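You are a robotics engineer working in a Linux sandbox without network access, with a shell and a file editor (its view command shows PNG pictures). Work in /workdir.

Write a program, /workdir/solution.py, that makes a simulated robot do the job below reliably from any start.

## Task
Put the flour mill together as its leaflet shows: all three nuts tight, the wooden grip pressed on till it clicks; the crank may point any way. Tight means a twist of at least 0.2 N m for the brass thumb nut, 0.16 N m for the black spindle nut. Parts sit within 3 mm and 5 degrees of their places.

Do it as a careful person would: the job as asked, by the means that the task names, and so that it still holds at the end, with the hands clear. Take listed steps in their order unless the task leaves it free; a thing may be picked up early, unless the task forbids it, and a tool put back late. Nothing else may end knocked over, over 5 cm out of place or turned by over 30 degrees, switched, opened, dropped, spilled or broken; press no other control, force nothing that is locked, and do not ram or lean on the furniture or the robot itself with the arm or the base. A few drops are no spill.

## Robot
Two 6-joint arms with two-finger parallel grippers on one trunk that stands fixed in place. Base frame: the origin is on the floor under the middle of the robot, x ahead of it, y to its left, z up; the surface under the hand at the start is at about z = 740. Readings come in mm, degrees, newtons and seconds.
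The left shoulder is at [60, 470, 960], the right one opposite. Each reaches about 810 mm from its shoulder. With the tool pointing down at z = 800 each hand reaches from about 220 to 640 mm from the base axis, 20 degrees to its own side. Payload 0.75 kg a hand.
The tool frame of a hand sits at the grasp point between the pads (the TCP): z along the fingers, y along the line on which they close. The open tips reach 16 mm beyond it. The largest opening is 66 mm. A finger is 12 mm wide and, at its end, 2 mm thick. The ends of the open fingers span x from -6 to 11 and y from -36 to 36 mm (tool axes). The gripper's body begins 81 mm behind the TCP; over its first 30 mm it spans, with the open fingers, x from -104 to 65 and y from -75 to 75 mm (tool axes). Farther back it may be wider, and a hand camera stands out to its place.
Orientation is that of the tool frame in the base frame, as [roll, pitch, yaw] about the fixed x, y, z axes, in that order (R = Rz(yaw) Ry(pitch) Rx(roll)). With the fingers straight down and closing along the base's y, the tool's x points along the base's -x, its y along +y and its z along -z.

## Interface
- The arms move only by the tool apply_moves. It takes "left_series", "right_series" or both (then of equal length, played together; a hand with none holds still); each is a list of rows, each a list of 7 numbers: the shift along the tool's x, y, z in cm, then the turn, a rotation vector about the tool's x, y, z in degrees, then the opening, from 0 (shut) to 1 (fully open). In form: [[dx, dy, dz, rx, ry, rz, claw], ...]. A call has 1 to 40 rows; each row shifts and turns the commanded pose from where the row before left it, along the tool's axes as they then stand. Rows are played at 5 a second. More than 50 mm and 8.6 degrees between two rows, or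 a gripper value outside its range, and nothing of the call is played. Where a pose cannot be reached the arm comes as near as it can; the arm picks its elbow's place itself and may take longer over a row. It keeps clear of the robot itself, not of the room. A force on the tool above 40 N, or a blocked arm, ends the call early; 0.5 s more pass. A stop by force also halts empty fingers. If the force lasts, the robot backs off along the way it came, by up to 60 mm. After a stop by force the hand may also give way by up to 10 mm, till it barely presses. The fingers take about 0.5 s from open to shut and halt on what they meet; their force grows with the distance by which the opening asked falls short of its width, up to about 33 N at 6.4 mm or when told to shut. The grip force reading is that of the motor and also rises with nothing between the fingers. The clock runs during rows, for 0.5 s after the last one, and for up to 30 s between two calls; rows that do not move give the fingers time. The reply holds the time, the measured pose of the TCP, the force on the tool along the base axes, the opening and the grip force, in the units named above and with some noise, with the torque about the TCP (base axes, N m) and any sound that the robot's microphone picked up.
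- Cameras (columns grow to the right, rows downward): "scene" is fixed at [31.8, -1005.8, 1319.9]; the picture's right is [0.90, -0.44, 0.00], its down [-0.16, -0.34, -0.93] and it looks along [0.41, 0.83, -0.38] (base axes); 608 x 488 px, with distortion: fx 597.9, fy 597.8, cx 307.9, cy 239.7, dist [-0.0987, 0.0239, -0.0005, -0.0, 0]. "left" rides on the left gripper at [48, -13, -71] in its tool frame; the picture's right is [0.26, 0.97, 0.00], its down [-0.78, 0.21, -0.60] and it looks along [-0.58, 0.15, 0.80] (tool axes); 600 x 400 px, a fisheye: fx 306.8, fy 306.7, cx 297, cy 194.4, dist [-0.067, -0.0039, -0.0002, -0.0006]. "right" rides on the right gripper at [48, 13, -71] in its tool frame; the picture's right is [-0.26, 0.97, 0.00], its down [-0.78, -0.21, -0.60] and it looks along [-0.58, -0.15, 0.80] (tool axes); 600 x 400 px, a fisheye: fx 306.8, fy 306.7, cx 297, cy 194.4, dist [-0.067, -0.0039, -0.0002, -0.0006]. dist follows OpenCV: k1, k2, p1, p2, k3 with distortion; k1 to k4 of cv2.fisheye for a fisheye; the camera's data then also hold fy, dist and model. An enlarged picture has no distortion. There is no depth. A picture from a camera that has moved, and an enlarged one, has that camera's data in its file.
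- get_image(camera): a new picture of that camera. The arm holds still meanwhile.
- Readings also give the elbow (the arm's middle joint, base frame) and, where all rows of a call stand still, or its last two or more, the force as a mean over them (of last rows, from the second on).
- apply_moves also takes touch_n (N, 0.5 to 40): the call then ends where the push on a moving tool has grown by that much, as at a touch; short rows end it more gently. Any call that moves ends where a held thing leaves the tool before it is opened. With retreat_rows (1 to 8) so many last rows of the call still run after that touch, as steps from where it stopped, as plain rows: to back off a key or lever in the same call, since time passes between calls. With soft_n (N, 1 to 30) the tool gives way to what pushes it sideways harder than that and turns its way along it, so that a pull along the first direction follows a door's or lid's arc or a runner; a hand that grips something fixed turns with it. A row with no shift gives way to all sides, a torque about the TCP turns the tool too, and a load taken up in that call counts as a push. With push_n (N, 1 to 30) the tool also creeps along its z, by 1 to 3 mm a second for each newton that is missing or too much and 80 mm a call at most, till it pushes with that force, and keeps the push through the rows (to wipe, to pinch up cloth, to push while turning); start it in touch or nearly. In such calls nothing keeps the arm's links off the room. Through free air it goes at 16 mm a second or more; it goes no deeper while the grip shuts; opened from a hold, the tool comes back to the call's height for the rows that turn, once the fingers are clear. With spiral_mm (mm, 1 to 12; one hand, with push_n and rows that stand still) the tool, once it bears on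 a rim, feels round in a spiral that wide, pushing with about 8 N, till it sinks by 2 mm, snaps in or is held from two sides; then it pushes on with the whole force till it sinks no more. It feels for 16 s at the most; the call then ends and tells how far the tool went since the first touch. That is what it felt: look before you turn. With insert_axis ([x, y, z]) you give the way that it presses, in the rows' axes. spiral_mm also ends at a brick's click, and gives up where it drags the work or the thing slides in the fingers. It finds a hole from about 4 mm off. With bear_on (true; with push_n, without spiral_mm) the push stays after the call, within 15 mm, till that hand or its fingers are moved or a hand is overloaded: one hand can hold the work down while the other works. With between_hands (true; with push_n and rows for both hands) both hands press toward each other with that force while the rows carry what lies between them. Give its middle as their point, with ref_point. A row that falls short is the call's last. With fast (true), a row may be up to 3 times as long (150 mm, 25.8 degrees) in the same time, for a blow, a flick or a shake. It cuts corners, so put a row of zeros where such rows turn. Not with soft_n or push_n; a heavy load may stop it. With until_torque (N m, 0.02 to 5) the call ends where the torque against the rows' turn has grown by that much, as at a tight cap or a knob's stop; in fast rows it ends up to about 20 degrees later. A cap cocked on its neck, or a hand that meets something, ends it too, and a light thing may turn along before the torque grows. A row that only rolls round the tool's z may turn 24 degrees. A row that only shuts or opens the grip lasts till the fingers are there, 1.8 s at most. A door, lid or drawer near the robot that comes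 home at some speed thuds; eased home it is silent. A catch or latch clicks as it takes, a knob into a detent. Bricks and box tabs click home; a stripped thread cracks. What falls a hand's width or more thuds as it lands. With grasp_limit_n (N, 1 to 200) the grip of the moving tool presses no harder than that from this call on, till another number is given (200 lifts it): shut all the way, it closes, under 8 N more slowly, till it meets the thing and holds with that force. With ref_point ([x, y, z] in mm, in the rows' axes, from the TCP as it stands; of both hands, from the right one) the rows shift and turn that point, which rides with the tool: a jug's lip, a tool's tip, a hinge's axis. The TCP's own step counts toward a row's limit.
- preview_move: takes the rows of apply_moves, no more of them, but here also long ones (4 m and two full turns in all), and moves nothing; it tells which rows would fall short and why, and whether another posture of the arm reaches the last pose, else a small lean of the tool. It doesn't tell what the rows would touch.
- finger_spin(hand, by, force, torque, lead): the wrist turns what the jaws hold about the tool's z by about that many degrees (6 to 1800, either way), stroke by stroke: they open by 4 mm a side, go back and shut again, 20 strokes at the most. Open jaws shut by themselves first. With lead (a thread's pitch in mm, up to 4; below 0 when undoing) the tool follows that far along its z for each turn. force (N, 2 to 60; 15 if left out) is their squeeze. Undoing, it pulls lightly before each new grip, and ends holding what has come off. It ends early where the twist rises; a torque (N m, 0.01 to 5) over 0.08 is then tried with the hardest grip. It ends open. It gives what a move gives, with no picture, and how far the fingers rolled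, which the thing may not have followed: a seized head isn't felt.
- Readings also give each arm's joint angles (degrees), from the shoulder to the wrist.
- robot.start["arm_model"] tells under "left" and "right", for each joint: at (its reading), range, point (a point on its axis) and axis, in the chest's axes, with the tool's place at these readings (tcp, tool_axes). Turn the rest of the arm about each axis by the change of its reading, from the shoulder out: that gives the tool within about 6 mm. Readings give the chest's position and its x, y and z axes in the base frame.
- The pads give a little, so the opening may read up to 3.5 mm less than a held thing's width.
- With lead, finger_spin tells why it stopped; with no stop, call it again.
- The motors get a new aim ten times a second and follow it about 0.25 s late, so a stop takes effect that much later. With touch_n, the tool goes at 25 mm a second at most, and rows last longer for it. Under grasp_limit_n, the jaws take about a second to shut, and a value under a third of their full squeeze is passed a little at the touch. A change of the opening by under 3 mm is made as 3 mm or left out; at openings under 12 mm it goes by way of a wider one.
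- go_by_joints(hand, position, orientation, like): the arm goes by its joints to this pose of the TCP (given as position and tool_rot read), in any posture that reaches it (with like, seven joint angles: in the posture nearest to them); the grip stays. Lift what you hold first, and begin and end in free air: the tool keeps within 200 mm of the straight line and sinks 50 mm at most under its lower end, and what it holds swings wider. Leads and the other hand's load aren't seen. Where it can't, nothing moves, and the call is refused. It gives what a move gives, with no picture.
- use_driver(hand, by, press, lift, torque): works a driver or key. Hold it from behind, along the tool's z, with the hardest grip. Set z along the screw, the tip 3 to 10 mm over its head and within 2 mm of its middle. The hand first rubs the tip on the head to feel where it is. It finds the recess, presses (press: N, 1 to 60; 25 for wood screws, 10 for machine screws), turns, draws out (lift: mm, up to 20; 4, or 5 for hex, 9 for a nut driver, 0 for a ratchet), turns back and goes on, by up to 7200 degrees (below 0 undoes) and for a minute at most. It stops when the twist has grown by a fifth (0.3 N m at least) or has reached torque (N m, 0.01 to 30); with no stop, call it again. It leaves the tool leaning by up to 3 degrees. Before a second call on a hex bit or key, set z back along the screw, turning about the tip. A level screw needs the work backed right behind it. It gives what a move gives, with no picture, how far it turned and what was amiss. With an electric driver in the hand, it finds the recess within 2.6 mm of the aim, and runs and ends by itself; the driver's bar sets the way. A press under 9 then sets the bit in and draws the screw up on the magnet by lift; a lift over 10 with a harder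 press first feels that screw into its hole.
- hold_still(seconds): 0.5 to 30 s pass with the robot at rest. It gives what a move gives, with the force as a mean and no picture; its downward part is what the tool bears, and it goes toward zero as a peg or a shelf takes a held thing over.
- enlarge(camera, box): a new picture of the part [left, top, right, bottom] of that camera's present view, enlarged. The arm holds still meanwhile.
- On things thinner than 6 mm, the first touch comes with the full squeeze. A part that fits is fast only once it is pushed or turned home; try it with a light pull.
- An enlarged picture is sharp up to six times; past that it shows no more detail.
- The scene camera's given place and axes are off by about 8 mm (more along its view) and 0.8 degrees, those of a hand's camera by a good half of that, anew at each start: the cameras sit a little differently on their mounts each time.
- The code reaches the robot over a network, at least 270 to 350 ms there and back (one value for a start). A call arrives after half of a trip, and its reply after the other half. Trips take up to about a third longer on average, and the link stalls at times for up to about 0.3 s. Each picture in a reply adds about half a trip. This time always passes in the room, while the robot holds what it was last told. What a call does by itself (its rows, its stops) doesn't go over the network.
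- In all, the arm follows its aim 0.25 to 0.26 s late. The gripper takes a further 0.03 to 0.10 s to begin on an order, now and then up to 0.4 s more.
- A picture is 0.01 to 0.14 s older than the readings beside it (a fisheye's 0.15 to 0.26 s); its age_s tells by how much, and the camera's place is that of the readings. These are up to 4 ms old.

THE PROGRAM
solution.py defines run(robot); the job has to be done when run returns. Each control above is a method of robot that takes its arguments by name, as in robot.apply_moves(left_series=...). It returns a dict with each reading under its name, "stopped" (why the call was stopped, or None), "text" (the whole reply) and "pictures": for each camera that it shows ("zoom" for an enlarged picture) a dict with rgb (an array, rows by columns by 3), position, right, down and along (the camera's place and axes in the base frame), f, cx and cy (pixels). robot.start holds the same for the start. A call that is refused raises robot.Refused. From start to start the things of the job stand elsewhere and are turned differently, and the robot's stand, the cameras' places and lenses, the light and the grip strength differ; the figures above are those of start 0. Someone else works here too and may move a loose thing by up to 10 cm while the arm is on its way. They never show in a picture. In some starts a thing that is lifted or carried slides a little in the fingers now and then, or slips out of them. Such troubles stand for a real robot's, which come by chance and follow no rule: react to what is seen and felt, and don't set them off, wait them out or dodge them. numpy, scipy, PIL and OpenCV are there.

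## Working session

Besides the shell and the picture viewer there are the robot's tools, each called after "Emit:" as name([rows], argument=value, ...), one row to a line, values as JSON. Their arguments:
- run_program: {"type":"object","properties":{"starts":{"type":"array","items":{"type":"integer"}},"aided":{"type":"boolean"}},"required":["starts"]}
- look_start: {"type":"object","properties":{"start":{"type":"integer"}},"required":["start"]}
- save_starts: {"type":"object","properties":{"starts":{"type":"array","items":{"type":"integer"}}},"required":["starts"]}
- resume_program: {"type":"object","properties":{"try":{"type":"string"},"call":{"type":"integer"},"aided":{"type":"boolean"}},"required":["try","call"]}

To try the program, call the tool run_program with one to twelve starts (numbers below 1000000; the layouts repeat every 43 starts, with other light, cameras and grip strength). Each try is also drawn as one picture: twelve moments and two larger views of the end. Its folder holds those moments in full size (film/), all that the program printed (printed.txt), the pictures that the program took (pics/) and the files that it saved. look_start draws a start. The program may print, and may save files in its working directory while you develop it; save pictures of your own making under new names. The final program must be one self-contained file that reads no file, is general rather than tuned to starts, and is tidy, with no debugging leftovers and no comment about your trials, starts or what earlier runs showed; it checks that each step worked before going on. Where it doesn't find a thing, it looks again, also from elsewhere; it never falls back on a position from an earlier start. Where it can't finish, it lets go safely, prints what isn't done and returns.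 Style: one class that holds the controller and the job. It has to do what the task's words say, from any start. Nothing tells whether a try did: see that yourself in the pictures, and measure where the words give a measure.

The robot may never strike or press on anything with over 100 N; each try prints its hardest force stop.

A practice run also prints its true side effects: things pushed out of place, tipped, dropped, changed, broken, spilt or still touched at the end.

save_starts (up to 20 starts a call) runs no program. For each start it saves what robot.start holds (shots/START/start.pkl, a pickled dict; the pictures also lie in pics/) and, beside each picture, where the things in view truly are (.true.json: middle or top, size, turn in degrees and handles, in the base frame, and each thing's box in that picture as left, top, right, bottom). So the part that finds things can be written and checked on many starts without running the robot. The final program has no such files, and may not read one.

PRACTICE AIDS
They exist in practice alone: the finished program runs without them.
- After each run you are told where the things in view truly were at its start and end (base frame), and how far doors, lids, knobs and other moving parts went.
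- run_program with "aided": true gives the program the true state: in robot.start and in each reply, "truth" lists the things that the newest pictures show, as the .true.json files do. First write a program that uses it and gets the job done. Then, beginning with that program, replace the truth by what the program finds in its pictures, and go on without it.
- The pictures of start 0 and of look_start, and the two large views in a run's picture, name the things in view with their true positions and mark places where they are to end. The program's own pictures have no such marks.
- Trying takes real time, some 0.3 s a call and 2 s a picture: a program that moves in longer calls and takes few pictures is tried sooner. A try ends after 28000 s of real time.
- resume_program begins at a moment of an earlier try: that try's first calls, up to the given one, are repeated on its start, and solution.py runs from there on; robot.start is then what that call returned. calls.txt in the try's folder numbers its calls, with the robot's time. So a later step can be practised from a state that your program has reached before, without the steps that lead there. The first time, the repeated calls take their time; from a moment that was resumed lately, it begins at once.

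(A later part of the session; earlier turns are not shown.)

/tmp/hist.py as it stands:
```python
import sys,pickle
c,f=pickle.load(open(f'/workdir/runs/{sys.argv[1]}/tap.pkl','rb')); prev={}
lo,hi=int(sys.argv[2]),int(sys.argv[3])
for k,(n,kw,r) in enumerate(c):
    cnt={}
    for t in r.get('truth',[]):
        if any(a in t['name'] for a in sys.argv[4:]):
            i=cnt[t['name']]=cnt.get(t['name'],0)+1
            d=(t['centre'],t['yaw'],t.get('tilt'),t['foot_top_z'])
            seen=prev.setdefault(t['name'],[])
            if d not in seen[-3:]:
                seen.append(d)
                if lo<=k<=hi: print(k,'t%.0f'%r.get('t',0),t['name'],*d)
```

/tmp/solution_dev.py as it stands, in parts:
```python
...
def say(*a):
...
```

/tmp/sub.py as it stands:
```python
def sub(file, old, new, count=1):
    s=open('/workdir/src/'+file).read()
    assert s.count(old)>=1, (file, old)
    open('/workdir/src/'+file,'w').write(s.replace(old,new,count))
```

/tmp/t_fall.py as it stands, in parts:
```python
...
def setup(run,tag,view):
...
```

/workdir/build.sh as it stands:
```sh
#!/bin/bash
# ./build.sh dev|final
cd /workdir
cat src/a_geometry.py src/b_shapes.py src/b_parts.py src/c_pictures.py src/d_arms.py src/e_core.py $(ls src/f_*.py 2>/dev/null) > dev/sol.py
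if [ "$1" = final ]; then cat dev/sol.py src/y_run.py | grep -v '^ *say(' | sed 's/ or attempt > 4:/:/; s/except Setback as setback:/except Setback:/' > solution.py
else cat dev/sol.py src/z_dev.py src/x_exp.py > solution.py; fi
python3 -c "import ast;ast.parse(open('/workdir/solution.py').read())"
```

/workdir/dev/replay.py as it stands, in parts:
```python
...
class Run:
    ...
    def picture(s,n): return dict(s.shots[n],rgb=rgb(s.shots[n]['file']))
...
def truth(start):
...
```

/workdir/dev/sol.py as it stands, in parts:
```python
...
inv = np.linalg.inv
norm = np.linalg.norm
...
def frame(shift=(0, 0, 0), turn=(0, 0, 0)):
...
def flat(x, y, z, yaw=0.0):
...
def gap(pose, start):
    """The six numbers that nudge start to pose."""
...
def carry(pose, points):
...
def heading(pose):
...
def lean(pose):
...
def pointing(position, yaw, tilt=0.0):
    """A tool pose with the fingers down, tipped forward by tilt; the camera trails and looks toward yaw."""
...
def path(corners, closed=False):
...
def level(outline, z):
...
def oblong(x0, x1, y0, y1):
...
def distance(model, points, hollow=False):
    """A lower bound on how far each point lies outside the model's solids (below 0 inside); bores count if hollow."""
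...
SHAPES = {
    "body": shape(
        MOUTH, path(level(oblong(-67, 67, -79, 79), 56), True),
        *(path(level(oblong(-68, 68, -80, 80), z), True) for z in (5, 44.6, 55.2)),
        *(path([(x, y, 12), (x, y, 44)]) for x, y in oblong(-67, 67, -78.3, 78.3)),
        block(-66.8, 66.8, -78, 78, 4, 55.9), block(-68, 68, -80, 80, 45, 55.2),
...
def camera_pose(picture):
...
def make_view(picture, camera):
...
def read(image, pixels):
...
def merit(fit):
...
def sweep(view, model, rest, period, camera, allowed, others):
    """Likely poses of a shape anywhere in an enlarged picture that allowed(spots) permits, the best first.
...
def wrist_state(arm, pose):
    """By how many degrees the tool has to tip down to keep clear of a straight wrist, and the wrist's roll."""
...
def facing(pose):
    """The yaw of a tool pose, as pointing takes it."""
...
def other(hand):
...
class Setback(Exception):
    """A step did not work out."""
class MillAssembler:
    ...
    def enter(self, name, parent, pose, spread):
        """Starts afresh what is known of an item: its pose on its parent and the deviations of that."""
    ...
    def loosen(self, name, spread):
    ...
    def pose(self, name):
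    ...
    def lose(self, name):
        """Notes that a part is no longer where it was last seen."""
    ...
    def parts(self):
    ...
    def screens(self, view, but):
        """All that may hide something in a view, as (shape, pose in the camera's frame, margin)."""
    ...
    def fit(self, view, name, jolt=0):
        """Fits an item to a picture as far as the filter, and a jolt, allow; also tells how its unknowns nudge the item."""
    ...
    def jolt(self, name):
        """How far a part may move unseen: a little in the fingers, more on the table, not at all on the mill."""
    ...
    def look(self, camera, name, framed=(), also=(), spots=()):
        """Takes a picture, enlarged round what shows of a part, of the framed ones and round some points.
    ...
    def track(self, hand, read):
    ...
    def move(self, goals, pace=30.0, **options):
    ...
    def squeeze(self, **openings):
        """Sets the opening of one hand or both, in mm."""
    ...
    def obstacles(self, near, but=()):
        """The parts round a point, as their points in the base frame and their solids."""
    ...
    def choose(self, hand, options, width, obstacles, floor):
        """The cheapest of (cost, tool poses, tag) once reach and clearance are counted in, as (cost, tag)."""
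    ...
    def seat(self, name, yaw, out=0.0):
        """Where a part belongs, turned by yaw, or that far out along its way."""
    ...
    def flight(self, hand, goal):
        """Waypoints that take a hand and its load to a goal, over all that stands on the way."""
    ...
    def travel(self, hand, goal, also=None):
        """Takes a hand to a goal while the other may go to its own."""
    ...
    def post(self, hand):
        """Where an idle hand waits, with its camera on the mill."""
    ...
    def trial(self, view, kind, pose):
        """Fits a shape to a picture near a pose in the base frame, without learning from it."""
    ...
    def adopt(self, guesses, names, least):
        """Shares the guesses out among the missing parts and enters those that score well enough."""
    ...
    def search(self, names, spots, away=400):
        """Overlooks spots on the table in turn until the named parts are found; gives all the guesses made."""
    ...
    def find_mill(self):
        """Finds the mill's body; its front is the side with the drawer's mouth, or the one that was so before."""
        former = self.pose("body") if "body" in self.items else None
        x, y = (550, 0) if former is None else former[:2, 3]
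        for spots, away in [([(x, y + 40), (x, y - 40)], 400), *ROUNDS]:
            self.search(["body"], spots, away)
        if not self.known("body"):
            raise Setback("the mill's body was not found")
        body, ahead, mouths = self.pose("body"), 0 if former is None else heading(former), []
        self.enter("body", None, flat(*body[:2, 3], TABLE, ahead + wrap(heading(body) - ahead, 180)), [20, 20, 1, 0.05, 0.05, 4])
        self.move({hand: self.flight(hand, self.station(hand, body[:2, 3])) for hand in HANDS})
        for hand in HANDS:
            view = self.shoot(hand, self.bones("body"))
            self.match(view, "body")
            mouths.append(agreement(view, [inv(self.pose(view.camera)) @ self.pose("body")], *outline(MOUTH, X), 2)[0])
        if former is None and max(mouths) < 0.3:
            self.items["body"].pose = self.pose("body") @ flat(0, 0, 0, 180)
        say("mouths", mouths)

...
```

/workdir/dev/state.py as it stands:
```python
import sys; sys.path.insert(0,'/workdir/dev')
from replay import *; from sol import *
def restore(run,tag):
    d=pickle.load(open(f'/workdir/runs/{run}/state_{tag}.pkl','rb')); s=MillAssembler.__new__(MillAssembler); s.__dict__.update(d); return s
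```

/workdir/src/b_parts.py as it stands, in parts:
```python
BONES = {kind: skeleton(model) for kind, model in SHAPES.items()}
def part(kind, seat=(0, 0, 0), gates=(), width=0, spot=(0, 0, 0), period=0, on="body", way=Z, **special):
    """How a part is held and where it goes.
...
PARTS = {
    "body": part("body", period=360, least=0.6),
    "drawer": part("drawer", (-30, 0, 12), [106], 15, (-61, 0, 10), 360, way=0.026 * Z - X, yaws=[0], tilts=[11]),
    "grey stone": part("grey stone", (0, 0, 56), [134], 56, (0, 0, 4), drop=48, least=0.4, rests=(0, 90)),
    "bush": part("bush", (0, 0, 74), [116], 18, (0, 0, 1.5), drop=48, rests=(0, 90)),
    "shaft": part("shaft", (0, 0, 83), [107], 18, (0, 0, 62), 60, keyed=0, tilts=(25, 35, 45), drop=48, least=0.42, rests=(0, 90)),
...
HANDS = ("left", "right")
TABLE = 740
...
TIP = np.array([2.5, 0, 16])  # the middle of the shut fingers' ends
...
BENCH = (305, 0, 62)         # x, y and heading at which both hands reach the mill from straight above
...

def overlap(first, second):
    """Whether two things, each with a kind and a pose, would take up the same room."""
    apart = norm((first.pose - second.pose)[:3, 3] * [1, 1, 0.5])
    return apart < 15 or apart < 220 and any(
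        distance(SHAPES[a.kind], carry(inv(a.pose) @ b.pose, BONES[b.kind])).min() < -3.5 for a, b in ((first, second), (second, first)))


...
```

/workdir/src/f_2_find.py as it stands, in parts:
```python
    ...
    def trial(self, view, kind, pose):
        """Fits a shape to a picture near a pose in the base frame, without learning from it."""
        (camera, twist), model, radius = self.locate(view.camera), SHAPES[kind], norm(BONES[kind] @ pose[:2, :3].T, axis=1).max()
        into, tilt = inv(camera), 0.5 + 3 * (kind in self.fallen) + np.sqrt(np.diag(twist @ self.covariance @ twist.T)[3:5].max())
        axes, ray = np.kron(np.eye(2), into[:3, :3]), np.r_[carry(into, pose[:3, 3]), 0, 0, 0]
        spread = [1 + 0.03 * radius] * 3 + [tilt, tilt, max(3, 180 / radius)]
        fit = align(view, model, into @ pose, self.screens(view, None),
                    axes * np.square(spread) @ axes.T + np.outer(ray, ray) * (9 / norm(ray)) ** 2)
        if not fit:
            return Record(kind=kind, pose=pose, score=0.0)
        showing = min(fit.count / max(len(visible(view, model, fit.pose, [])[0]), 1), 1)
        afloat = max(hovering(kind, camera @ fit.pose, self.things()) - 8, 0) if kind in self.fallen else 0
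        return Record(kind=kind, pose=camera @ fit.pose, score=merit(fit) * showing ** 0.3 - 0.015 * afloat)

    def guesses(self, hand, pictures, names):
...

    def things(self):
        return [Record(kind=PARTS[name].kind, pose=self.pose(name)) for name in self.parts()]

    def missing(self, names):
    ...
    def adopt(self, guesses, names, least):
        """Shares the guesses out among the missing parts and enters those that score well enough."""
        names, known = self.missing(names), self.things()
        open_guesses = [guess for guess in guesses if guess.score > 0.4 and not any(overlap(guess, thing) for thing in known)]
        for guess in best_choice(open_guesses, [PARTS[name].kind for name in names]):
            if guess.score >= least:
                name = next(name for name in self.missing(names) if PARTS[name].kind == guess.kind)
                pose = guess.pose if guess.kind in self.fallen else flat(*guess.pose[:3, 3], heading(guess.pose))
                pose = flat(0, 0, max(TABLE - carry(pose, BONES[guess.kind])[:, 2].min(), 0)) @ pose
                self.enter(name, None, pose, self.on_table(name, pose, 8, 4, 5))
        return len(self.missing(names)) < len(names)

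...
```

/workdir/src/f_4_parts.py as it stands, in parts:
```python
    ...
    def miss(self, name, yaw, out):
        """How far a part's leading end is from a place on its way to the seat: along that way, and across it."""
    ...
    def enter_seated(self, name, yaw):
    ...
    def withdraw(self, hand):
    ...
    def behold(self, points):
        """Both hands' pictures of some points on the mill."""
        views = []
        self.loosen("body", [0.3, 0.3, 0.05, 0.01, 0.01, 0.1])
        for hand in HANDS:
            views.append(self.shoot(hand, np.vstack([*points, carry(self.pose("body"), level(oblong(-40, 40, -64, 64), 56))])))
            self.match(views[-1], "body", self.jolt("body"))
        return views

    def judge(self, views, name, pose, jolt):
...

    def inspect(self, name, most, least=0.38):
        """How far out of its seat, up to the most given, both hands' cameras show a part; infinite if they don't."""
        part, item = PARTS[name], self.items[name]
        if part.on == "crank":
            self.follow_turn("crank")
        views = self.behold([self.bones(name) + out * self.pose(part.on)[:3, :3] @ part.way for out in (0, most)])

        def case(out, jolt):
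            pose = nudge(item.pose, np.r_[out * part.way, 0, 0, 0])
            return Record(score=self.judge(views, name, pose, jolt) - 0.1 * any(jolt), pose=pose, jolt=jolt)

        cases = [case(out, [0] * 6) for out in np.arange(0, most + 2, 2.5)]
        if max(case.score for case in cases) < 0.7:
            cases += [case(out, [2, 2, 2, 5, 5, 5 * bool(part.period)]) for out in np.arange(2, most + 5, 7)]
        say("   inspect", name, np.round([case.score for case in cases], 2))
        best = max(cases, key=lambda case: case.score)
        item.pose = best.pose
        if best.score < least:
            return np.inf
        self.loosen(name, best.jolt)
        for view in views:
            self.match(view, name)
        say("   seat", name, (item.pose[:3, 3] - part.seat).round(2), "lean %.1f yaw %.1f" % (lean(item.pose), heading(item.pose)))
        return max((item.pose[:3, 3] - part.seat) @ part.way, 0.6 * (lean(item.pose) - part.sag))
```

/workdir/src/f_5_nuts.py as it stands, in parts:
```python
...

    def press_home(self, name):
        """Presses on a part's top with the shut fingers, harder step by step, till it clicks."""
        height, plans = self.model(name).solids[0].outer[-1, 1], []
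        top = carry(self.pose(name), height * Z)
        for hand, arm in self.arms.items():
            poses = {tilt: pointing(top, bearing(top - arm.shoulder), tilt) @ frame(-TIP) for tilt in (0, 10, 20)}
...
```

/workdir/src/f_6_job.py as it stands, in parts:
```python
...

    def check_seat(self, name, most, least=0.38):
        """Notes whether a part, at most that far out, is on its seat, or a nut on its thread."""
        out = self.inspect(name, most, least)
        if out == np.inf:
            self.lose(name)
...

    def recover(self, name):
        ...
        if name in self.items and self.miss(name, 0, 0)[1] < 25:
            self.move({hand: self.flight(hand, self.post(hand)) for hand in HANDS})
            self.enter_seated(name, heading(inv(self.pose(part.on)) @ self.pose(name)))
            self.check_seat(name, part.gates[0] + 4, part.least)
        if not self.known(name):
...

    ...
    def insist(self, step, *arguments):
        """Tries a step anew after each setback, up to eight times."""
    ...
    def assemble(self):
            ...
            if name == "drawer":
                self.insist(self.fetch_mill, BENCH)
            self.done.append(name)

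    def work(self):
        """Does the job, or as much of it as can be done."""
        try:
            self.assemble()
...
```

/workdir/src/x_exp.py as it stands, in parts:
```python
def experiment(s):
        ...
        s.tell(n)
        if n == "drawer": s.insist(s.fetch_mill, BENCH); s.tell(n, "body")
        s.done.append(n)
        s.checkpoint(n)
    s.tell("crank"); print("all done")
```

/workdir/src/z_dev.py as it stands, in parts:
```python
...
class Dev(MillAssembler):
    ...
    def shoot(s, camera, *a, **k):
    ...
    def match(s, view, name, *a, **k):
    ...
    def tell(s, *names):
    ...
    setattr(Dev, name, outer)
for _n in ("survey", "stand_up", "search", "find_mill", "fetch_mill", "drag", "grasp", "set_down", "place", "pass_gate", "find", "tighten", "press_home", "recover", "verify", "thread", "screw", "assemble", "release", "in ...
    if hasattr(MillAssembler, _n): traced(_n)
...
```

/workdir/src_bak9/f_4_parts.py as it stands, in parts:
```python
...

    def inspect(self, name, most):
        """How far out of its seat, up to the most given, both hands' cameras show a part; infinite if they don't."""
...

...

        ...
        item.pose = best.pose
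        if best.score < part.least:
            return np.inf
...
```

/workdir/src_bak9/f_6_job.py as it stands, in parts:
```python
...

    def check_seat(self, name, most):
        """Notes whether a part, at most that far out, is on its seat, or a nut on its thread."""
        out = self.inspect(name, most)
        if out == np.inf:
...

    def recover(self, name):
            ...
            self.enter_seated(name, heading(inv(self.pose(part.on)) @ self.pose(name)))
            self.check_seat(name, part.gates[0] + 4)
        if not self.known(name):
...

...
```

```bash
cd /workdir && cat > /tmp/e2.py <<'E'
import sys; sys.path.insert(0,'/tmp')
from sub import sub
sub('f_4_parts.py','def inspect(self, name, most, least=0.38):','def inspect(self, name, most):')
sub('f_4_parts.py','if best.score < least:','if best.score < part.least:')
sub('f_6_job.py','def check_seat(self, name, most, least=0.38):','def check_seat(self, name, most):')
sub('f_6_job.py','out = self.inspect(name, most, least)','out = self.inspect(name, most)')
sub('f_6_job.py','self.check_seat(name, part.gates[0] + 4, part.least)','self.check_seat(name, part.gates[0] + 4)')
sub('b_parts.py','(0, 0, 1.5), drop=48, rests','(0, 0, 1.5), drop=48, least=0.45, rests')
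s=open('/workdir/src/f_5_nuts.py').read()
i=s.index('    def press_home')
s=s[:i]+'''    def poise(self, name, spot, yaws, tilts):
        """Brings shut fingertips close before a spot on a mounted part, to push it along its way.

        Gives the hand, and a function for the tool's pose at which the tips are some distance short of that spot.
        """
        way, start = self.pose("body")[:3, :3] @ PARTS[name].way, carry(self.pose(name), spot)
        touches = [(tilt, pointing(start, yaw, tilt) @ frame(-TIP)) for yaw, tilt in product(yaws, tilts)]
        options = [(0.5 * tilt, [touch, *(flat(*15 * way + lift * Z) @ touch for lift in (0, 40, 90))], touch) for tilt, touch in touches]
        (cost, touch), hand = min(((self.choose(hand, options, 0, self.obstacles(start, [name]), TABLE), hand) for hand in HANDS),
                                  key=lambda plan: plan[0][0])
        say("   poise", name, hand, "cost %.1f yaw %.0f tilt %.0f" % (cost, facing(touch), 180 - lean(touch)))

        def short(by):
            return flat(*(carry(self.pose(name), spot) - start + by * way)) @ touch

        self.travel(hand, flat(0, 0, 20) @ short(15), self.post(other(hand)))
        self.loosen(name, 0.5 * abs(np.r_[PARTS[name].way, 0, 0, 0]))
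        for camera in (hand, other(hand)):
            self.look(camera, name, [PARTS[name].on], ["body"])
        self.squeeze(**{hand: 0})
        self.move({hand: [short(13)]}, 8)
        for _ in range(4):
            if norm(np.cross(gap(self.pose(hand), short(0))[:3], way)) > 1.2:
                self.move({hand: [short(8)]}, 8)
        return hand, short

    def shut_drawer(self):
        """Pushes the drawer shut by its knob if it has crept out while the mill was moved."""
        for attempt in range(4):
            out = self.inspect("drawer", 16)
            if out < 0.5:
                return
            if out == np.inf:
                self.lose("drawer")
                raise Setback("the drawer does not show in the mill")
            hand, short = self.poise("drawer", (-68, 0, 19), heading(self.pose("body")) + np.arange(-60, 61, 10), (30, 40, 50, 60))
            self.move({hand: [short(1 - out - 2 * attempt)]}, 3, rest=2, contact=True)
            self.move({hand: [short(15)]}, 8)
            self.enter_seated("drawer", 0)
            self.withdraw(hand)
        raise Setback("the drawer does not shut")

    def press_home(self, name):
        """Presses on a part's top with the shut fingers, harder step by step, till it clicks."""
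        hand, short = self.poise(name, BONES[name][:, 2].max() * Z, range(-90, 91, 15), (0, 10, 20))
        for depth in range(2, 34, 2):
            if self.clicked or not self.move({hand: [short(-depth)]}, 4, rest=2, contact=True):
                break
            if self.reply[hand + "_wrist_force"][2] > 35 or self.pose(hand)[2, 3] < short(-14)[2, 3]:
                break
        self.move({hand: [short(10)]}, 6)
        self.withdraw(hand)
        self.items[name].pose[2, 3] = PARTS[name].seat[2]
        if self.inspect(name, 5) > 2.5:
            self.lose(name)
            raise Setback(f"the {name} is not down on its pin")
        if not self.clicked:
            raise Setback(f"the {name} has not clicked")
'''
open('/workdir/src/f_5_nuts.py','w').write(s)
E
python3 /tmp/e2.py; for s in 7 8 10 12; do awk '/> press_home/{f=1} f' runs/042_start$s/log.txt | cut -c1-140 | head -32; echo; done | head -75
```

```text
> press_home #903 t1773 grip
   #904 right to [ 284.  -76. 1002.] err [ 0.4  1.2 -5.  -0.9  0.1 -0. ] F [-5. -8. -2.] w 66.0
   #904 left  to [179. 162. 978.] err [-0.8  0.4 -6.3  0.9  0.4  0.4] F [1. 0. 2.] w 66.0
   v317 right grip          ok  0.75 n 284 u2.6 [-0.2  0.9 -1.1  0.3 -0.2  0. ] 0.2s
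   v317 right crank         ok  0.83 n 336 u1.2 [ 0.1  0.1  0.3  0.1  0.  -0. ] 0.1s
   v317 right body          ok  0.71 n 522 u0.8 [ 0.2 -0.2 -0.  -0.  -0.1 -0. ] 0.2s
   v317 right spindle nut   ok  0.72 n 166 u3.0 [ 0.   0.2  0.3 -0.1  0.1 -0. ] 0.1s
   v318 left  grip          ok  0.59 n 158 u0.8 [-0.1 -0.   0.2 -0.1  0.1 -0. ] 0.1s
   v318 left  crank         ok  0.78 n 244 u1.1 [-0.2  0.2  0.1 -0.  -0.   0. ] 0.1s
   v318 left  body          hidden
   v318 left  spindle nut   ok  0.76 n 214 u2.4 [ 0.2  0.  -0.2 -0.1  0.1 -0. ] 0.1s
   #907 squeeze {'right': 0} [(0.0, 26.0)]
   #908 right to [284. -76. 977.] err [ 1.1  1.6 -0.3  0.1 -0.3 -0. ] F [5. 9. 1.] w 0.0
   #909 right to [284. -76. 977.] err [-1.2 -0.3 -0.6  0.  -0.   0.2] F [ 5.  9. -0.] w 0.0
   #910 right to [284. -76. 977.] err [-0.4  0.9  3.6  0.3 -0.1  0.1] F [-4. -7. -2.] w 0.0
   #911 right to [284. -76. 970.] err [ 0.9  1.1  1.2  0.4 -0.2 -0.1] F [-1. -1.  5.] w 0.0 strain [ 0.   0.1  0.2 -0.   0.2  0. ]
   #912 right to [284. -76. 968.] err [ 1.   1.3  2.2  0.4 -0.3 -0.1] F [ 2.  5. 13.] w 0.0 strain [0.  0.2 0.4 0.  0.1 0. ]
   #913 apply_moves None heard: snap
   #913 right to [284. -76. 966.] err [ 0.7  0.6  3.2  0.6 -0.3 -0.1] F [ 1.  0. 14.] w 0.0 strain [ 0.   0.5  0.5  0.   0.2 -0.1]
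   #914 right to [284. -76. 982.] err [ 0.9  1.1  0.3 -0.  -0.   0.2] F [-4. -6. -3.] w 0.0
   #915 right to [285. -75. 982.] err [ 0.1  0.2  0.2 -0.  -0.  -0. ] F [-3. -5. -2.] w 0.0
   #916 squeeze {'right': 7.0} [(6.0, 0.1)]
   #917 right to [ 285.  -74. 1002.] err [-0.7 -0.9 -3.8 -0.6  0.4 -0.1] F [ 1.  0. -4.] w 6.0
   #918 squeeze {'right': 66} [(65.9, 0.0)]
   #919 right to [ 178. -166.  978.] err [ 0.5 -2.1  2.8  0.5 -0.4 -0.2] F [2. 6. 1.] w 65.9
> inspect #919 t1809 grip 5
   v319 left  body          ok  0.82 n 669 u2.2 [ 0.6 -0.4 -0.4  0.1 -0.   0. ] 0.2s
   v320 right body          ok  0.74 n 580 u0.7 [ 0.4  0.2 -0.2 -0.  -0.  -0. ] 0.6s
   v319 left  crank         ok  0.75 n 126 u0.8 [-0.1  0.1  0.2 -0.2  0.1  0.2] 0.1s
   v320 right crank         ok  0.73 n 139 u2.3 [ 0.2 -0.4 -0.3  0.  -0.  -0.3] 0.1s
   turn crank -103.3815613654111 3.244485463758055
   v321 left  body          ok  0.81 n 665 u1.2 [ 0.  -0.1 -0.1  0.  -0.   0. ] 0.2s

> press_home #902 t1842 grip
   #903 right to [ 290.  -76. 1002.] err [-1.5  1.9 -7.8 -0.9  0.3  0. ] F [-4. -7. -3.] w 65.9
   #903 left  to [179. 164. 979.] err [-1.   0.  -1.4  0.5 -0.1  0.1] F [ 1. -1. -4.] w 65.9
   v317 right grip          ok  0.79 n 306 u3.2 [ 0.1  1.2 -1.3  0.1 -0.3 -0. ] 0.2s
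   v317 right crank         ok  0.85 n 345 u2.2 [ 0.1  0.2  0.3  0.1 -0.2  0.2] 0.1s
   v317 right body          ok  0.68 n 385 u2.4 [-0.3 -0.7 -0.3 -0.2  0.1 -0. ] 0.1s
   v317 right spindle nut   ok  0.57 n 173 u1.3 [ 0.1  0.1  0.1 -0.   0.  -0. ] 0.1s
   v318 left  grip          ok  0.60 n 159 u0.6 [-0.2  0.  -0.1 -0.   0.  -0. ] 0.1s
   v318 left  crank         ok  0.79 n 246 u1.8 [-0.1  0.1  0.2 -0.  -0.  -0. ] 0.1s
   v318 left  body          hidden
   v318 left  spindle nut   ok  0.75 n 216 u4.4 [ 0.3  0.3 -0.2 -0.1  0.  -0. ] 0.1s
   #906 squeeze {'right': 0} [(0.0, 23.9)]
   #907 right to [290. -76. 977.] err [-0.3 -0.8 -3.2 -0.3  0.3  0. ] F [4. 8. 1.] w 0.0
   #908 right to [290. -76. 970.] err [0.5 0.6 2.5 0.3 0.  0. ] F [4. 5. 4.] w 0.0 strain [ 0.1  0.   0.4 -0.2 -0.2  0.1]
   #909 right to [290. -76. 968.] err [ 0.9  1.2  2.3  0.3 -0.6 -0.1] F [1. 2. 7.] w 0.0 strain [ 0.   0.1  0.6  0.2 -0.1 -0.1]
   #910 apply_moves None heard: snap
   #910 right to [290. -76. 966.] err [ 0.   0.6  3.9  0.5  0.  -0.1] F [-0. -0. 10.] w 0.0 strain [ 0.   0.5  0.9 -0.1 -0.3 -0.1]
   #911 right to [290. -76. 982.] err [ 0.4  0.7  1.4  0.   0.3 -0.2] F [-1. -2. -2.] w 0.0
   #912 right to [291. -75. 984.] err [ 0.1  0.1  0.4 -0.  -0.  -0. ] F [-1. -1. -4.] w 0.0
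   #913 squeeze {'right': 7.0} [(6.1, 0.1)]
   #914 right to [ 291.  -75. 1004.] err [-0.5 -0.4 -2.2 -0.1  0.   0.1] F [ 0.  0. -4.] w 6.1
   #915 squeeze {'right': 66} [(65.9, 0.0)]
   #916 right to [ 178. -164.  979.] err [ 0.7 -0.8  4.1  0.5 -0.1  0.2] F [3. 7. 2.] w 65.9
> inspect #916 t1875 grip 5
   v319 left  body          ok  0.82 n 670 u1.1 [-0.  -0.3 -0.   0.  -0.   0. ] 0.3s
   v320 right body          ok  0.77 n 530 u0.8 [ 0.  -0.2  0.3 -0.  -0.  -0. ] 0.2s
   v319 left  crank         ok  0.79 n 124 u0.6 [-0.1  0.2 -0.  -0.2 -0.   0.1] 0.1s
   v320 right crank         ok  0.78 n 146 u2.2 [ 0.1 -0.4 -0.2  0.1 -0.  -0.1] 0.1s
   turn crank -100.33254732044227 3.5500461809247965
   v321 left  body          ok  0.82 n 660 u0.7 [ 0.1 -0.1 -0.   0.  -0.   0. ] 0.2s
   v322 right body          ok  0.76 n 560 u0.9 [ 0.1  0.   0.  -0.  -0.  -0. ] 0.2s
   inspect grip [0.53 0.31 0.21 0.51 0.41]

> press_home #927 t1849 grip
   #928 right to [ 276.  -74. 1002.] err [-0.3  2.8 -5.6 -0.2  0.2 -0. ] F [-4. -7. -3.] w 65.9
   #928 left  to [176. 165. 977.] err [-0.6  0.6 -7.2  1.4  0.3  0.1] F [1. 0. 2.] w 65.9
   v321 right grip          ok  0.77 n 282 u2.5 [-0.5  0.7 -1.1  0.1 -0.2 -0. ] 0.2s
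   v321 right crank         ok  0.86 n 328 u1.9 [ 0.2  0.1  0.3  0.1 -0.2  0.1] 0.1s
   v321 right body          ok  0.79 n 539 u2.0 [-0.5 -0.4 -0.2 -0.1  0.1 -0. ] 0.2s
   v321 right spindle nut   ok  0.81 n 144 u5.3 [ 0.3  0.2  0.4 -0.1  0.2 -0. ] 0.1s
   v322 left  grip          ok  0.63 n 155 u1.3 [ 0.3  0.3  0.2 -0.1  0.1  0. ] 0.1s
   v322 left  crank         ok  0.80 n 247 u0.9 [-0.1  0.2  0.1 -0.  -0.   0. ] 0.1s
```

```bash
cd /workdir && cat > /tmp/e3.py <<'E'
import sys; sys.path.insert(0,'/tmp')
from sub import sub
sub('f_5_nuts.py','''            out = self.inspect("drawer", 16)
            if out < 0.5:
                return
            if out == np.inf:
                self.lose("drawer")
                raise Setback("the drawer does not show in the mill")
''','''            self.enter_seated("drawer", 0)
            out = self.inspect("drawer", 25)
            if out < 0.5:
                return
            if out == np.inf:
                raise Setback("the drawer does not show in the mill")
''')
sub('f_5_nuts.py','''            self.move({hand: [short(1 - out - 2 * attempt)]}, 3, rest=2, contact=True)
            self.move({hand: [short(15)]}, 8)
            self.enter_seated("drawer", 0)
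''','''            self.move({hand: [short(2 - 2 * attempt - self.miss("drawer", 0, 0)[0])]}, 3, rest=2, contact=True)
            self.move({hand: [short(15)]}, 8)
''')
sub('f_4_parts.py','''        """Both hands' pictures of some points on the mill."""
        views = []
        self.loosen("body", [0.3, 0.3, 0.05, 0.01, 0.01, 0.1])
        for hand in HANDS:
            views.append(self.shoot(hand, np.vstack([*points, carry(self.pose("body"), level(oblong(-40, 40, -64, 64), 56))])))
            self.match(views[-1], "body", self.jolt("body"))
        return views
''','''        """Both hands' pictures, from their posts, of some points on the mill."""
        away = [hand for hand in HANDS if norm(gap(self.pose(hand), self.post(hand))) > 30]
        if away:
            self.move({hand: self.flight(hand, self.post(hand)) for hand in away})
        points = np.vstack([*points, carry(self.pose("body"), level(oblong(-40, 40, -64, 64), 56))])
        views = [self.shoot(hand, points) for hand in HANDS]
        self.loosen("body", [0.3, 0.3, 0.05, 0.01, 0.01, 0.1])
        for scale in (1, 2.5):
            if any([self.match(view, "body", np.multiply(scale, self.jolt("body"))) for view in views]):
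                return views
        self.lose("body")
        raise Setback("the mill is not where it was")
''')
sub('f_6_job.py','''            self.move({hand: self.flight(hand, self.post(hand)) for hand in HANDS})
''','')
sub('f_6_job.py','''                self.insist(self.fetch_mill, BENCH)
            self.done.append(name)
''','''                self.insist(self.fetch_mill, BENCH)
                self.insist(self.shut_drawer)
            self.done.append(name)
        self.done.remove("drawer")
        self.insist(self.shut_drawer)
''')
for f in ('x_exp.py','x_full.txt'):
    sub(f,'s.insist(s.fetch_mill, BENCH); s.tell','s.insist(s.fetch_mill, BENCH); s.insist(s.shut_drawer); s.tell')
    sub(f,'    s.tell("crank"); print','    s.insist(s.shut_drawer); s.tell("crank", "drawer", "body"); print')
sub('z_dev.py','"press_home", "recover"','"press_home", "shut_drawer", "recover"')
E
python3 /tmp/e3.py; ./build.sh dev; awk '/> recover #690/{f=1} f' runs/042_start9/log.txt | head -8 | cut -c1-140; ls runs/042_start9/*.pkl | xargs -n1 basename | tr '\n' ' '; cat dev/replay.py
```

```text
> recover #690 t1411 thumb nut 2
   #691 left  to [174. 163. 978.] err [-1.3 -0.4 -0.9  0.3  0.1 -0.3] F [ 2. -5. -0.] w 66.0
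   #691 right to [ 173. -166.  978.] err [-1.  -0.3  9.6  1.5 -0.5 -0.1] F [3. 6. 1.] w 65.7
> inspect #691 t1418 thumb nut 2 17
   v255 left  body          REJ 0.06 n 753 u0.4 [ 0.2 -0.2  0.2 -0.  -0.  -0. ] 0.7s
   v256 right body          REJ 0.05 n 729 u2.3 [ 0.4  1.9  1.3  0.2 -0.1  0.1] 0.7s
   inspect thumb nut 2 [0.19 0.22 0.19 0.26 0.29 0.28 0.23 0.17 0.35 0.38 0.35]
> find #693 t1418 thumb nut 2
state_beigestone.pkl state_body.pkl state_bridge.pkl state_bush.pkl state_casing.pkl state_drawer.pkl state_greystone.pkl state_hopper.pkl state_pillar1.pkl state_pillar2.pkl state_shaft.pkl state_survey.pkl state_thumbnut1.pkl tap.pkl import sys,pickle,os,glob,json,numpy as np,cv2
sys.path.insert(0,'/workdir/dev')
np.set_printoptions(precision=2, suppress=True, linewidth=220)
NAMES={'red mill body':'body','flour drawer':'drawer','grey millstone':'grey stone','brass bush':'bush','drive shaft':'shaft','beige millstone':'beige stone','wooden stone casing':'casing','copper hopper':'hopper','black pillar':'pillar','red bridge bar':'bridge','mill crank':'crank','brass thumb nut':'thumb nut','black spindle nut':'spindle nut','wooden crank grip':'grip'}
def rgb(f): return cv2.imread(f)[...,::-1].copy()
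class Run:
    """calls, fits and pictures (1-based view numbers) of a dev run"""
    class Refused(Exception): pass
    def __init__(s,run):
        s.dir=d=f'/workdir/runs/{run}'; s.calls,s.fits=pickle.load(open(d+'/tap.pkl','rb'))
        files=sorted(glob.glob(d+'/pics/*.png'),key=lambda f:int(os.path.basename(f).split('_')[0]))
        s.start=s.calls[0][2]; s.shots=[None]; files=[f for f in files if not os.path.basename(f).startswith('000_')]
        for c,p in s.start['pictures'].items(): p['rgb']=rgb(f'{d}/pics/000_{c}.png') if os.path.exists(f'{d}/pics/000_{c}.png') else None
        files=files[len(files)-sum(len(r['pictures']) for _,_,r in s.calls[1:]):]
        for k,(name,kw,r) in enumerate(s.calls[1:],1):
            for c,p in r['pictures'].items(): p['file']=files[len(s.shots)-1]; p['camera']=kw['camera']; p['call']=k; s.shots.append(p)
        s.k=0
    def picture(s,n): return dict(s.shots[n],rgb=rgb(s.shots[n]['file']))
    def __getattr__(s,name):
        def call(**kw):
            s.k+=1; n,_,r=s.calls[s.k]; assert n==name,(s.k,n,name)
            return dict(r,pictures={c:dict(p,rgb=rgb(p['file'])) for c,p in r['pictures'].items()})
        return call
def truth(start):
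    import sol
    out=[]
    for t in json.load(open(f'/workdir/shots/{start%43}/pics/000_scene.true.json'))['things']:
        if t['name'] in NAMES:
            n=NAMES[t['name']]; T=sol.flat(*t['centre'][:2],t['foot_top_z'][0],t['yaw']+90)
            out.append((n,T@sol.flat(2,38,0) if n=='crank' else T))
    return out
def sheet(ims,out,cols=3):
    h=max(i.shape[0] for i in ims); w=max(i.shape[1] for i in ims)
    W=np.zeros((h*((len(ims)+cols-1)//cols),w*cols,3),'u1')
    for k,i in enumerate(ims): W[k//cols*h:k//cols*h+i.shape[0],k%cols*w:k%cols*w+i.shape[1]]=i
    cv2.imwrite(out,W[...,::-1])
```

```bash
cd /workdir && cat > /tmp/t_disp.py <<'E'
import sys,time; sys.path.insert(0,'/tmp')
from t_fall import *
import sol; sol.say=print
for scale in (1,2,2.5,3):
  s,hand,v1,R=setup('042_start9','thumbnut1',255)
  p=R.picture(256); s.track('right',camera_pose(p)@inv(s.arms['right'].mount)); v2=make_view(p,'right camera')
  for v in (v1,v2):
    t=time.time(); f=s.fit(v,'body',np.multiply(scale,s.jolt('body')))[0]
    T=s.pose(v.camera)@f.pose; print(scale,v.camera,'%.2f'%f.score,f.count,T[:3,3].round(),'%.0f'%heading(T),'%.1fs'%(time.time()-t))
print(s.pose('body')[:3,3],heading(s.pose('body')))
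s.lose('body')
for v in (v1,v2):
    t=time.time(); cam=s.pose(v.camera); rest=flat(0,0,TABLE)
    poses=sweep(v,SHAPES['body'],rest,360,cam,lambda p:np.ones(len(p),bool),s.screens(v,None))
    print([(round(g.score,2),g.pose[:3,3].round(),round(heading(g.pose))) for g in (s.trial(v,'body',p) for p in poses[:4])],'%.1fs'%(time.time()-t))
E
timeout 300 python3 /tmp/t_disp.py; python3 /tmp/hist.py 042_start9 660 700 "mill body"
```

```text
1 left camera 0.34 1006 [303.   5. 740.] 95 0.5s
1 right camera 0.12 737 [301.   3. 739.] 65 0.5s
2 left camera 0.59 879 [306. -29. 739.] 95 0.5s
2 right camera 0.45 893 [307. -30. 739.] 95 0.5s
2.5 left camera 0.59 874 [306. -29. 739.] 95 0.5s
2.5 right camera 0.45 895 [307. -30. 739.] 96 0.5s
3 left camera 0.59 878 [306. -29. 739.] 95 0.5s
3 right camera 0.47 891 [307. -30. 739.] 95 0.5s
[295.9   -0.16 739.39] 63.62255501300215
[(np.float64(0.47), array([307., -29., 739.]), 95), (np.float64(0.48), array([306., -29., 739.]), -85), (np.float64(0.46), array([307., -29., 739.]), 95), (np.float64(0.45), array([306., -29., 739.]), 95)] 2.4s
[(np.float64(0.22), array([542., 482., 736.]), -179), (np.float64(0.2), array([527., 460., 745.]), -178), (np.float64(0.2), array([541., 450., 745.]), -88), (np.float64(0.2), array([550., 459., 740.]), -90)] 1.7s
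668 t1370 red mill body [292.0, -6.0, 835.0] -29.0 0 [740.0, 931.0]
670 t1373 red mill body [291.0, -9.0, 835.0] -31.0 0 [740.0, 930.0]
671 t1375 red mill body [291.0, -9.0, 835.0] -31.0 0 [740.0, 931.0]
675 t1380 red mill body [292.0, -9.0, 835.0] -30.0 0 [740.0, 930.0]
676 t1385 red mill body [292.0, -9.0, 835.0] -30.0 0 [740.0, 931.0]
678 t1389 red mill body [301.0, -33.0, 835.0] 4.0 0 [740.0, 930.0]
```

```bash
cd /workdir && cat > /tmp/e4.py <<'E'
import sys; sys.path.insert(0,'/tmp')
from sub import sub
sub('f_4_parts.py','''        for scale in (1, 2.5):
            if any([self.match(view, "body", np.multiply(scale, self.jolt("body"))) for view in views]):
                return views
        self.lose("body")
        raise Setback("the mill is not where it was")
''','''        if not any([self.match(view, "body", self.jolt("body")) for view in views]):
            self.follow_shove(views)
        return views

    def follow_shove(self, views):
        """Finds the mill in some pictures after it was pushed aside, along with all that it carries."""
        former = self.pose("body")
        for view in views:
            fit = self.fit(view, "body", [20, 20, 0.5, 0.05, 0.05, 20])[0]
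            if fit:
                self.enter("body", None, self.pose(view.camera) @ fit.pose, [3, 3, 1, 0.1, 0.1, 2])
                if all(self.match(view, "body") for view in views):
                    return
                self.items["body"].pose = former
        self.lose("body")
        raise Setback("the mill is not where it was")
''')
sub('f_2_find.py','''            self.search(["body"], spots, away)
''','''            self.adopt(self.search(["body"], spots, away), ["body"], 0.44 if len(self.seated) > 4 else 0.56)
''')
# strict overlap for parts that have not fallen
sub('b_parts.py','''def overlap(first, second):
    """Whether two things, each with a kind and a pose, would take up the same room."""
''','''def overlap(first, second):
    """Whether two things, each with a kind and a pose, would take up the same room."""
''')
E
python3 /tmp/e4.py; ./build.sh dev; cat > /tmp/t_disp.py <<'E'
import sys,time; sys.path.insert(0,'/tmp')
from t_fall import *
import sol; sol.say=print
s,hand,v1,R=setup('042_start9','thumbnut1',255)
p=R.picture(256); s.track('right',camera_pose(p)@inv(s.arms['right'].mount)); v2=make_view(p,'right camera')
s.follow_shove([v1,v2]); print(s.pose('body')[:3,3],heading(s.pose('body')),[s.fit(v,'body')[0].score for v in (v1,v2)])
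E
timeout 300 python3 /tmp/t_disp.py; awk '/^> survey/{f=1} f&&/checkpoint survey/{exit} f' runs/042_start12/log.txt | cut -c1-150 | head -40; python3 /tmp/hist.py 042_start12 0 5 grip "thumb"
```

```text
[306.38 -29.25 739.  ] 94.87303288786084 [np.float32(0.7367595), np.float32(0.7363692)]
> survey #9 t12
> search #9 t12 400
   #10 left  to [377. 221. 990.] err [ 0.  -0.6  1.2 -0.2 -0.5 -1.2] F [ 8. -6.  1.] w 65.9
   #10 right to [413. -92. 979.] err [-2.8  2.7  3.4  0.3 -0.2  0.6] F [6. 8. 0.] w 65.9
   v007 left  body          ok  0.80 n 978 u1.4 [-3.8 -2.1 -0.1 -0.1 -0.  -0. ] 0.3s
   #36 left  to [371. 318. 990.] err [ 2.2 -3.4  0.7  0.2  0.1 -0.5] F [ 6. -3.  1.] w 65.9
   #36 right to [413. -90. 979.] err [-0.2 -1.4 -1.6 -0.4 -0.2  0.1] F [-6. -6. -2.] w 65.9
   v032 left  body          ok  0.79 n 316 u2.1 [-1.4  0.2  0.8  0.2  0.1 -0. ] 0.2s
   #51 right to [ 379. -223.  990.] err [ 1.5  0.9  3.9  0.4 -0.1  0.2] F [ 0.  1. -3.] w 65.9
   #51 left  to [406. 128. 979.] err [-0.3 -1.  -6.9  0.8  0.8  0.2] F [-4.  3.  1.] w 65.9
   v046 right body          ok  0.82 n 725 u0.8 [ 0.9 -0.6  0.5 -0.  -0.1 -0.1] 0.2s
   #66 right to [ 372. -320.  990.] err [-1.2 -1.4 -5.8 -0.7  0.2  0.3] F [8. 4. 1.] w 65.9
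   #66 left  to [406. 128. 979.] err [ 1.2  0.1  2.2 -0.3 -0.3 -0.2] F [ 5. -7. -1.] w 65.9
> search #74 t164 330
> search #74 t164 380
> search #74 t164 400
note survey grip [ 509. -235.  758.] off by 99
note missing []
0 t0 brass thumb nut [500.0, -235.0, 757.0] -90.0 0 [750.0, 764.0]
0 t0 brass thumb nut [500.0, -305.0, 757.0] -90.0 0 [750.0, 764.0]
0 t0 wooden crank grip [440.0, -305.0, 770.0] -90.0 0 [750.0, 790.0]
```

```bash
cd /workdir && cat > /tmp/e5.py <<'E'
import sys; sys.path.insert(0,'/tmp')
from sub import sub
sub('b_parts.py','''    """Whether two things, each with a kind and a pose, would take up the same room."""
    apart = norm((first.pose - second.pose)[:3, 3] * [1, 1, 0.5])
    return apart < 15 or apart < 220 and any(
        distance(SHAPES[a.kind], carry(inv(a.pose) @ b.pose, BONES[b.kind])).min() < -3.5 for a, b in ((first, second), (second, first)))
''','''    """Whether two things would take up the same room; one that has fallen may well touch another."""
    apart, depth = norm((first.pose - second.pose)[:3, 3] * [1, 1, 0.5]), 3.5 if first.fallen or second.fallen else -2
    return apart < 15 or apart < 220 and any(distance(SHAPES[a.kind], carry(inv(a.pose) @ b.pose, BONES[b.kind])).min() < -depth
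                                             for a, b in ((first, second), (second, first)))
''')
sub('f_2_find.py','''            return Record(kind=kind, pose=pose, score=0.0)
''','''            return self.thing(kind, pose)
''')
sub('f_2_find.py','''        return Record(kind=kind, pose=camera @ fit.pose, score=merit(fit) * showing ** 0.3 - 0.015 * afloat)
''','''        return self.thing(kind, camera @ fit.pose, merit(fit) * showing ** 0.3 - 0.015 * afloat)
''')
sub('f_2_find.py','''    def things(self):
        return [Record(kind=PARTS[name].kind, pose=self.pose(name)) for name in self.parts()]
''','''    def thing(self, kind, pose, score=0.0):
        return Record(kind=kind, pose=pose, score=score, fallen=kind in self.fallen)

    def things(self):
        return [self.thing(PARTS[name].kind, self.pose(name)) for name in self.parts()]
''')
sub('f_2_find.py','pose = guess.pose if guess.kind in self.fallen else','pose = guess.pose if guess.fallen else')
E
python3 /tmp/e5.py; ./build.sh dev; cat > /tmp/t_gap.py <<'E'
import sys,json; sys.path.insert(0,'/workdir/dev')
from state import *
for st in range(20):
    T=truth(st); best=(99,)
    for (a,A),(b,B) in combinations(T,2):
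        d=min(distance(SHAPES[a],carry(inv(A)@B,BONES[b])).min(),distance(SHAPES[b],carry(inv(B)@A,BONES[a])).min())
        best=min(best,(round(d,1),a,b))
    print(st,best,end='; ')
E
timeout 200 python3 /tmp/t_gap.py
```

```text
0 (np.float64(29.3), 'drawer', 'spindle nut'); 1 (np.float64(29.3), 'drawer', 'spindle nut'); 2 (np.float64(29.3), 'drawer', 'spindle nut'); 3 (np.float64(29.3), 'drawer', 'spindle nut'); 4 (np.float64(29.3), 'drawer', 'spindle nut'); 5 (np.float64(29.3), 'drawer', 'spindle nut'); 6 (np.float64(29.3), 'drawer', 'spindle nut'); 7 (np.float64(29.3), 'drawer', 'spindle nut'); 8 (np.float64(29.3), 'drawer', 'spindle nut'); 9 (np.float64(27.3), 'body', 'drawer'); 10 (np.float64(29.3), 'drawer', 'spindle nut'); 11 (np.float64(29.3), 'drawer', 'spindle nut'); 12 (np.float64(29.3), 'drawer', 'spindle nut'); 13 (np.float64(29.3), 'drawer', 'spindle nut'); 14 (np.float64(29.3), 'drawer', 'spindle nut'); 15 (np.float64(29.3), 'drawer', 'spindle nut'); 16 (np.float64(29.3), 'drawer', 'spindle nut'); 17 (np.float64(29.3), 'drawer', 'spindle nut'); 18 (np.float64(29.3), 'drawer', 'spindle nut'); 19 (np.float64(29.3), 'drawer', 'spindle nut'); 
```

```bash
cd /workdir && cat > /tmp/t_poise.py <<'E'
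import sys,time; sys.path.insert(0,'/workdir/dev')
from state import *
import sol; sol.say=print
class Stop(Exception): pass
for run in ('042_start7','042_start8','042_start10','042_start12'):
  for tag in ('drawer','grip'):
    s=restore(run,tag)
    def travel(h,g,also=None): print('     ',g[:3,3].round(), [round(v,0) for v in wrist_state(s.arms[h],g)], 'crank',heading(s.pose('crank'))-90); raise Stop
    s.travel=travel; t=time.time()
    try: s.poise("drawer", (-68, 0, 19), heading(s.pose("body")) + np.arange(-60, 61, 10), (30, 40, 50, 60))
    except Stop: pass
    if tag=='grip':
      try: s.poise("grip", 40*Z, range(-90, 91, 15), (0, 10, 20))
      except Stop: pass
E
timeout 300 python3 /tmp/t_poise.py
```

```text
   poise drawer right cost 17.9 yaw -249 tilt 30
      [ 248. -105.  804.] [np.float64(-37.0), np.float64(-104.0)] crank -90.76502107415351
   poise drawer right cost 31.4 yaw -251 tilt 50
      [ 248. -109.  800.] [np.float64(-72.0), np.float64(-145.0)] crank -103.41097417949409
   poise grip right cost 0.0 yaw 60 tilt 0
      [ 285.  -76. 1006.] [np.float64(-43.0), np.float64(0.0)] crank -103.41097417949409
   poise drawer right cost 17.4 yaw -257 tilt 30
      [ 251. -107.  805.] [np.float64(-28.0), np.float64(-100.0)] crank -90.34952429093859
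   poise drawer right cost 33.2 yaw -247 tilt 50
      [ 255. -111.  802.] [np.float64(-84.0), np.float64(-143.0)] crank -100.13610125326652
   poise grip right cost 0.0 yaw 60 tilt 0
      [ 291.  -76. 1005.] [np.float64(-43.0), np.float64(-0.0)] crank -100.13610125326652
   poise drawer right cost 17.9 yaw -248 tilt 30
      [ 246. -106.  803.] [np.float64(-38.0), np.float64(-105.0)] crank -90.76487763615816
   poise drawer right cost 29.2 yaw -249 tilt 50
      [ 247. -109.  800.] [np.float64(-76.0), np.float64(-145.0)] crank -107.91227170817251
   poise grip right cost 0.0 yaw 60 tilt 0
      [ 276.  -74. 1005.] [np.float64(-43.0), np.float64(1.0)] crank -107.91227170817251
   poise drawer right cost 18.3 yaw -241 tilt 30
      [ 243. -102.  804.] [np.float64(-46.0), np.float64(-108.0)] crank -90.57431440138376
   poise drawer right cost 19.1 yaw -246 tilt 30
      [232. -98. 804.] [np.float64(-39.0), np.float64(-105.0)] crank 66.9914913424999
   poise grip left cost 0.1 yaw -60 tilt 0
      [ 326.   69. 1006.] [np.float64(-44.0), np.float64(4.0)] crank 66.9914913424999
```

```bash
cd /workdir
./build.sh dev; cmp src/x_exp.py src/x_full.txt
```

```text
(no output)
```

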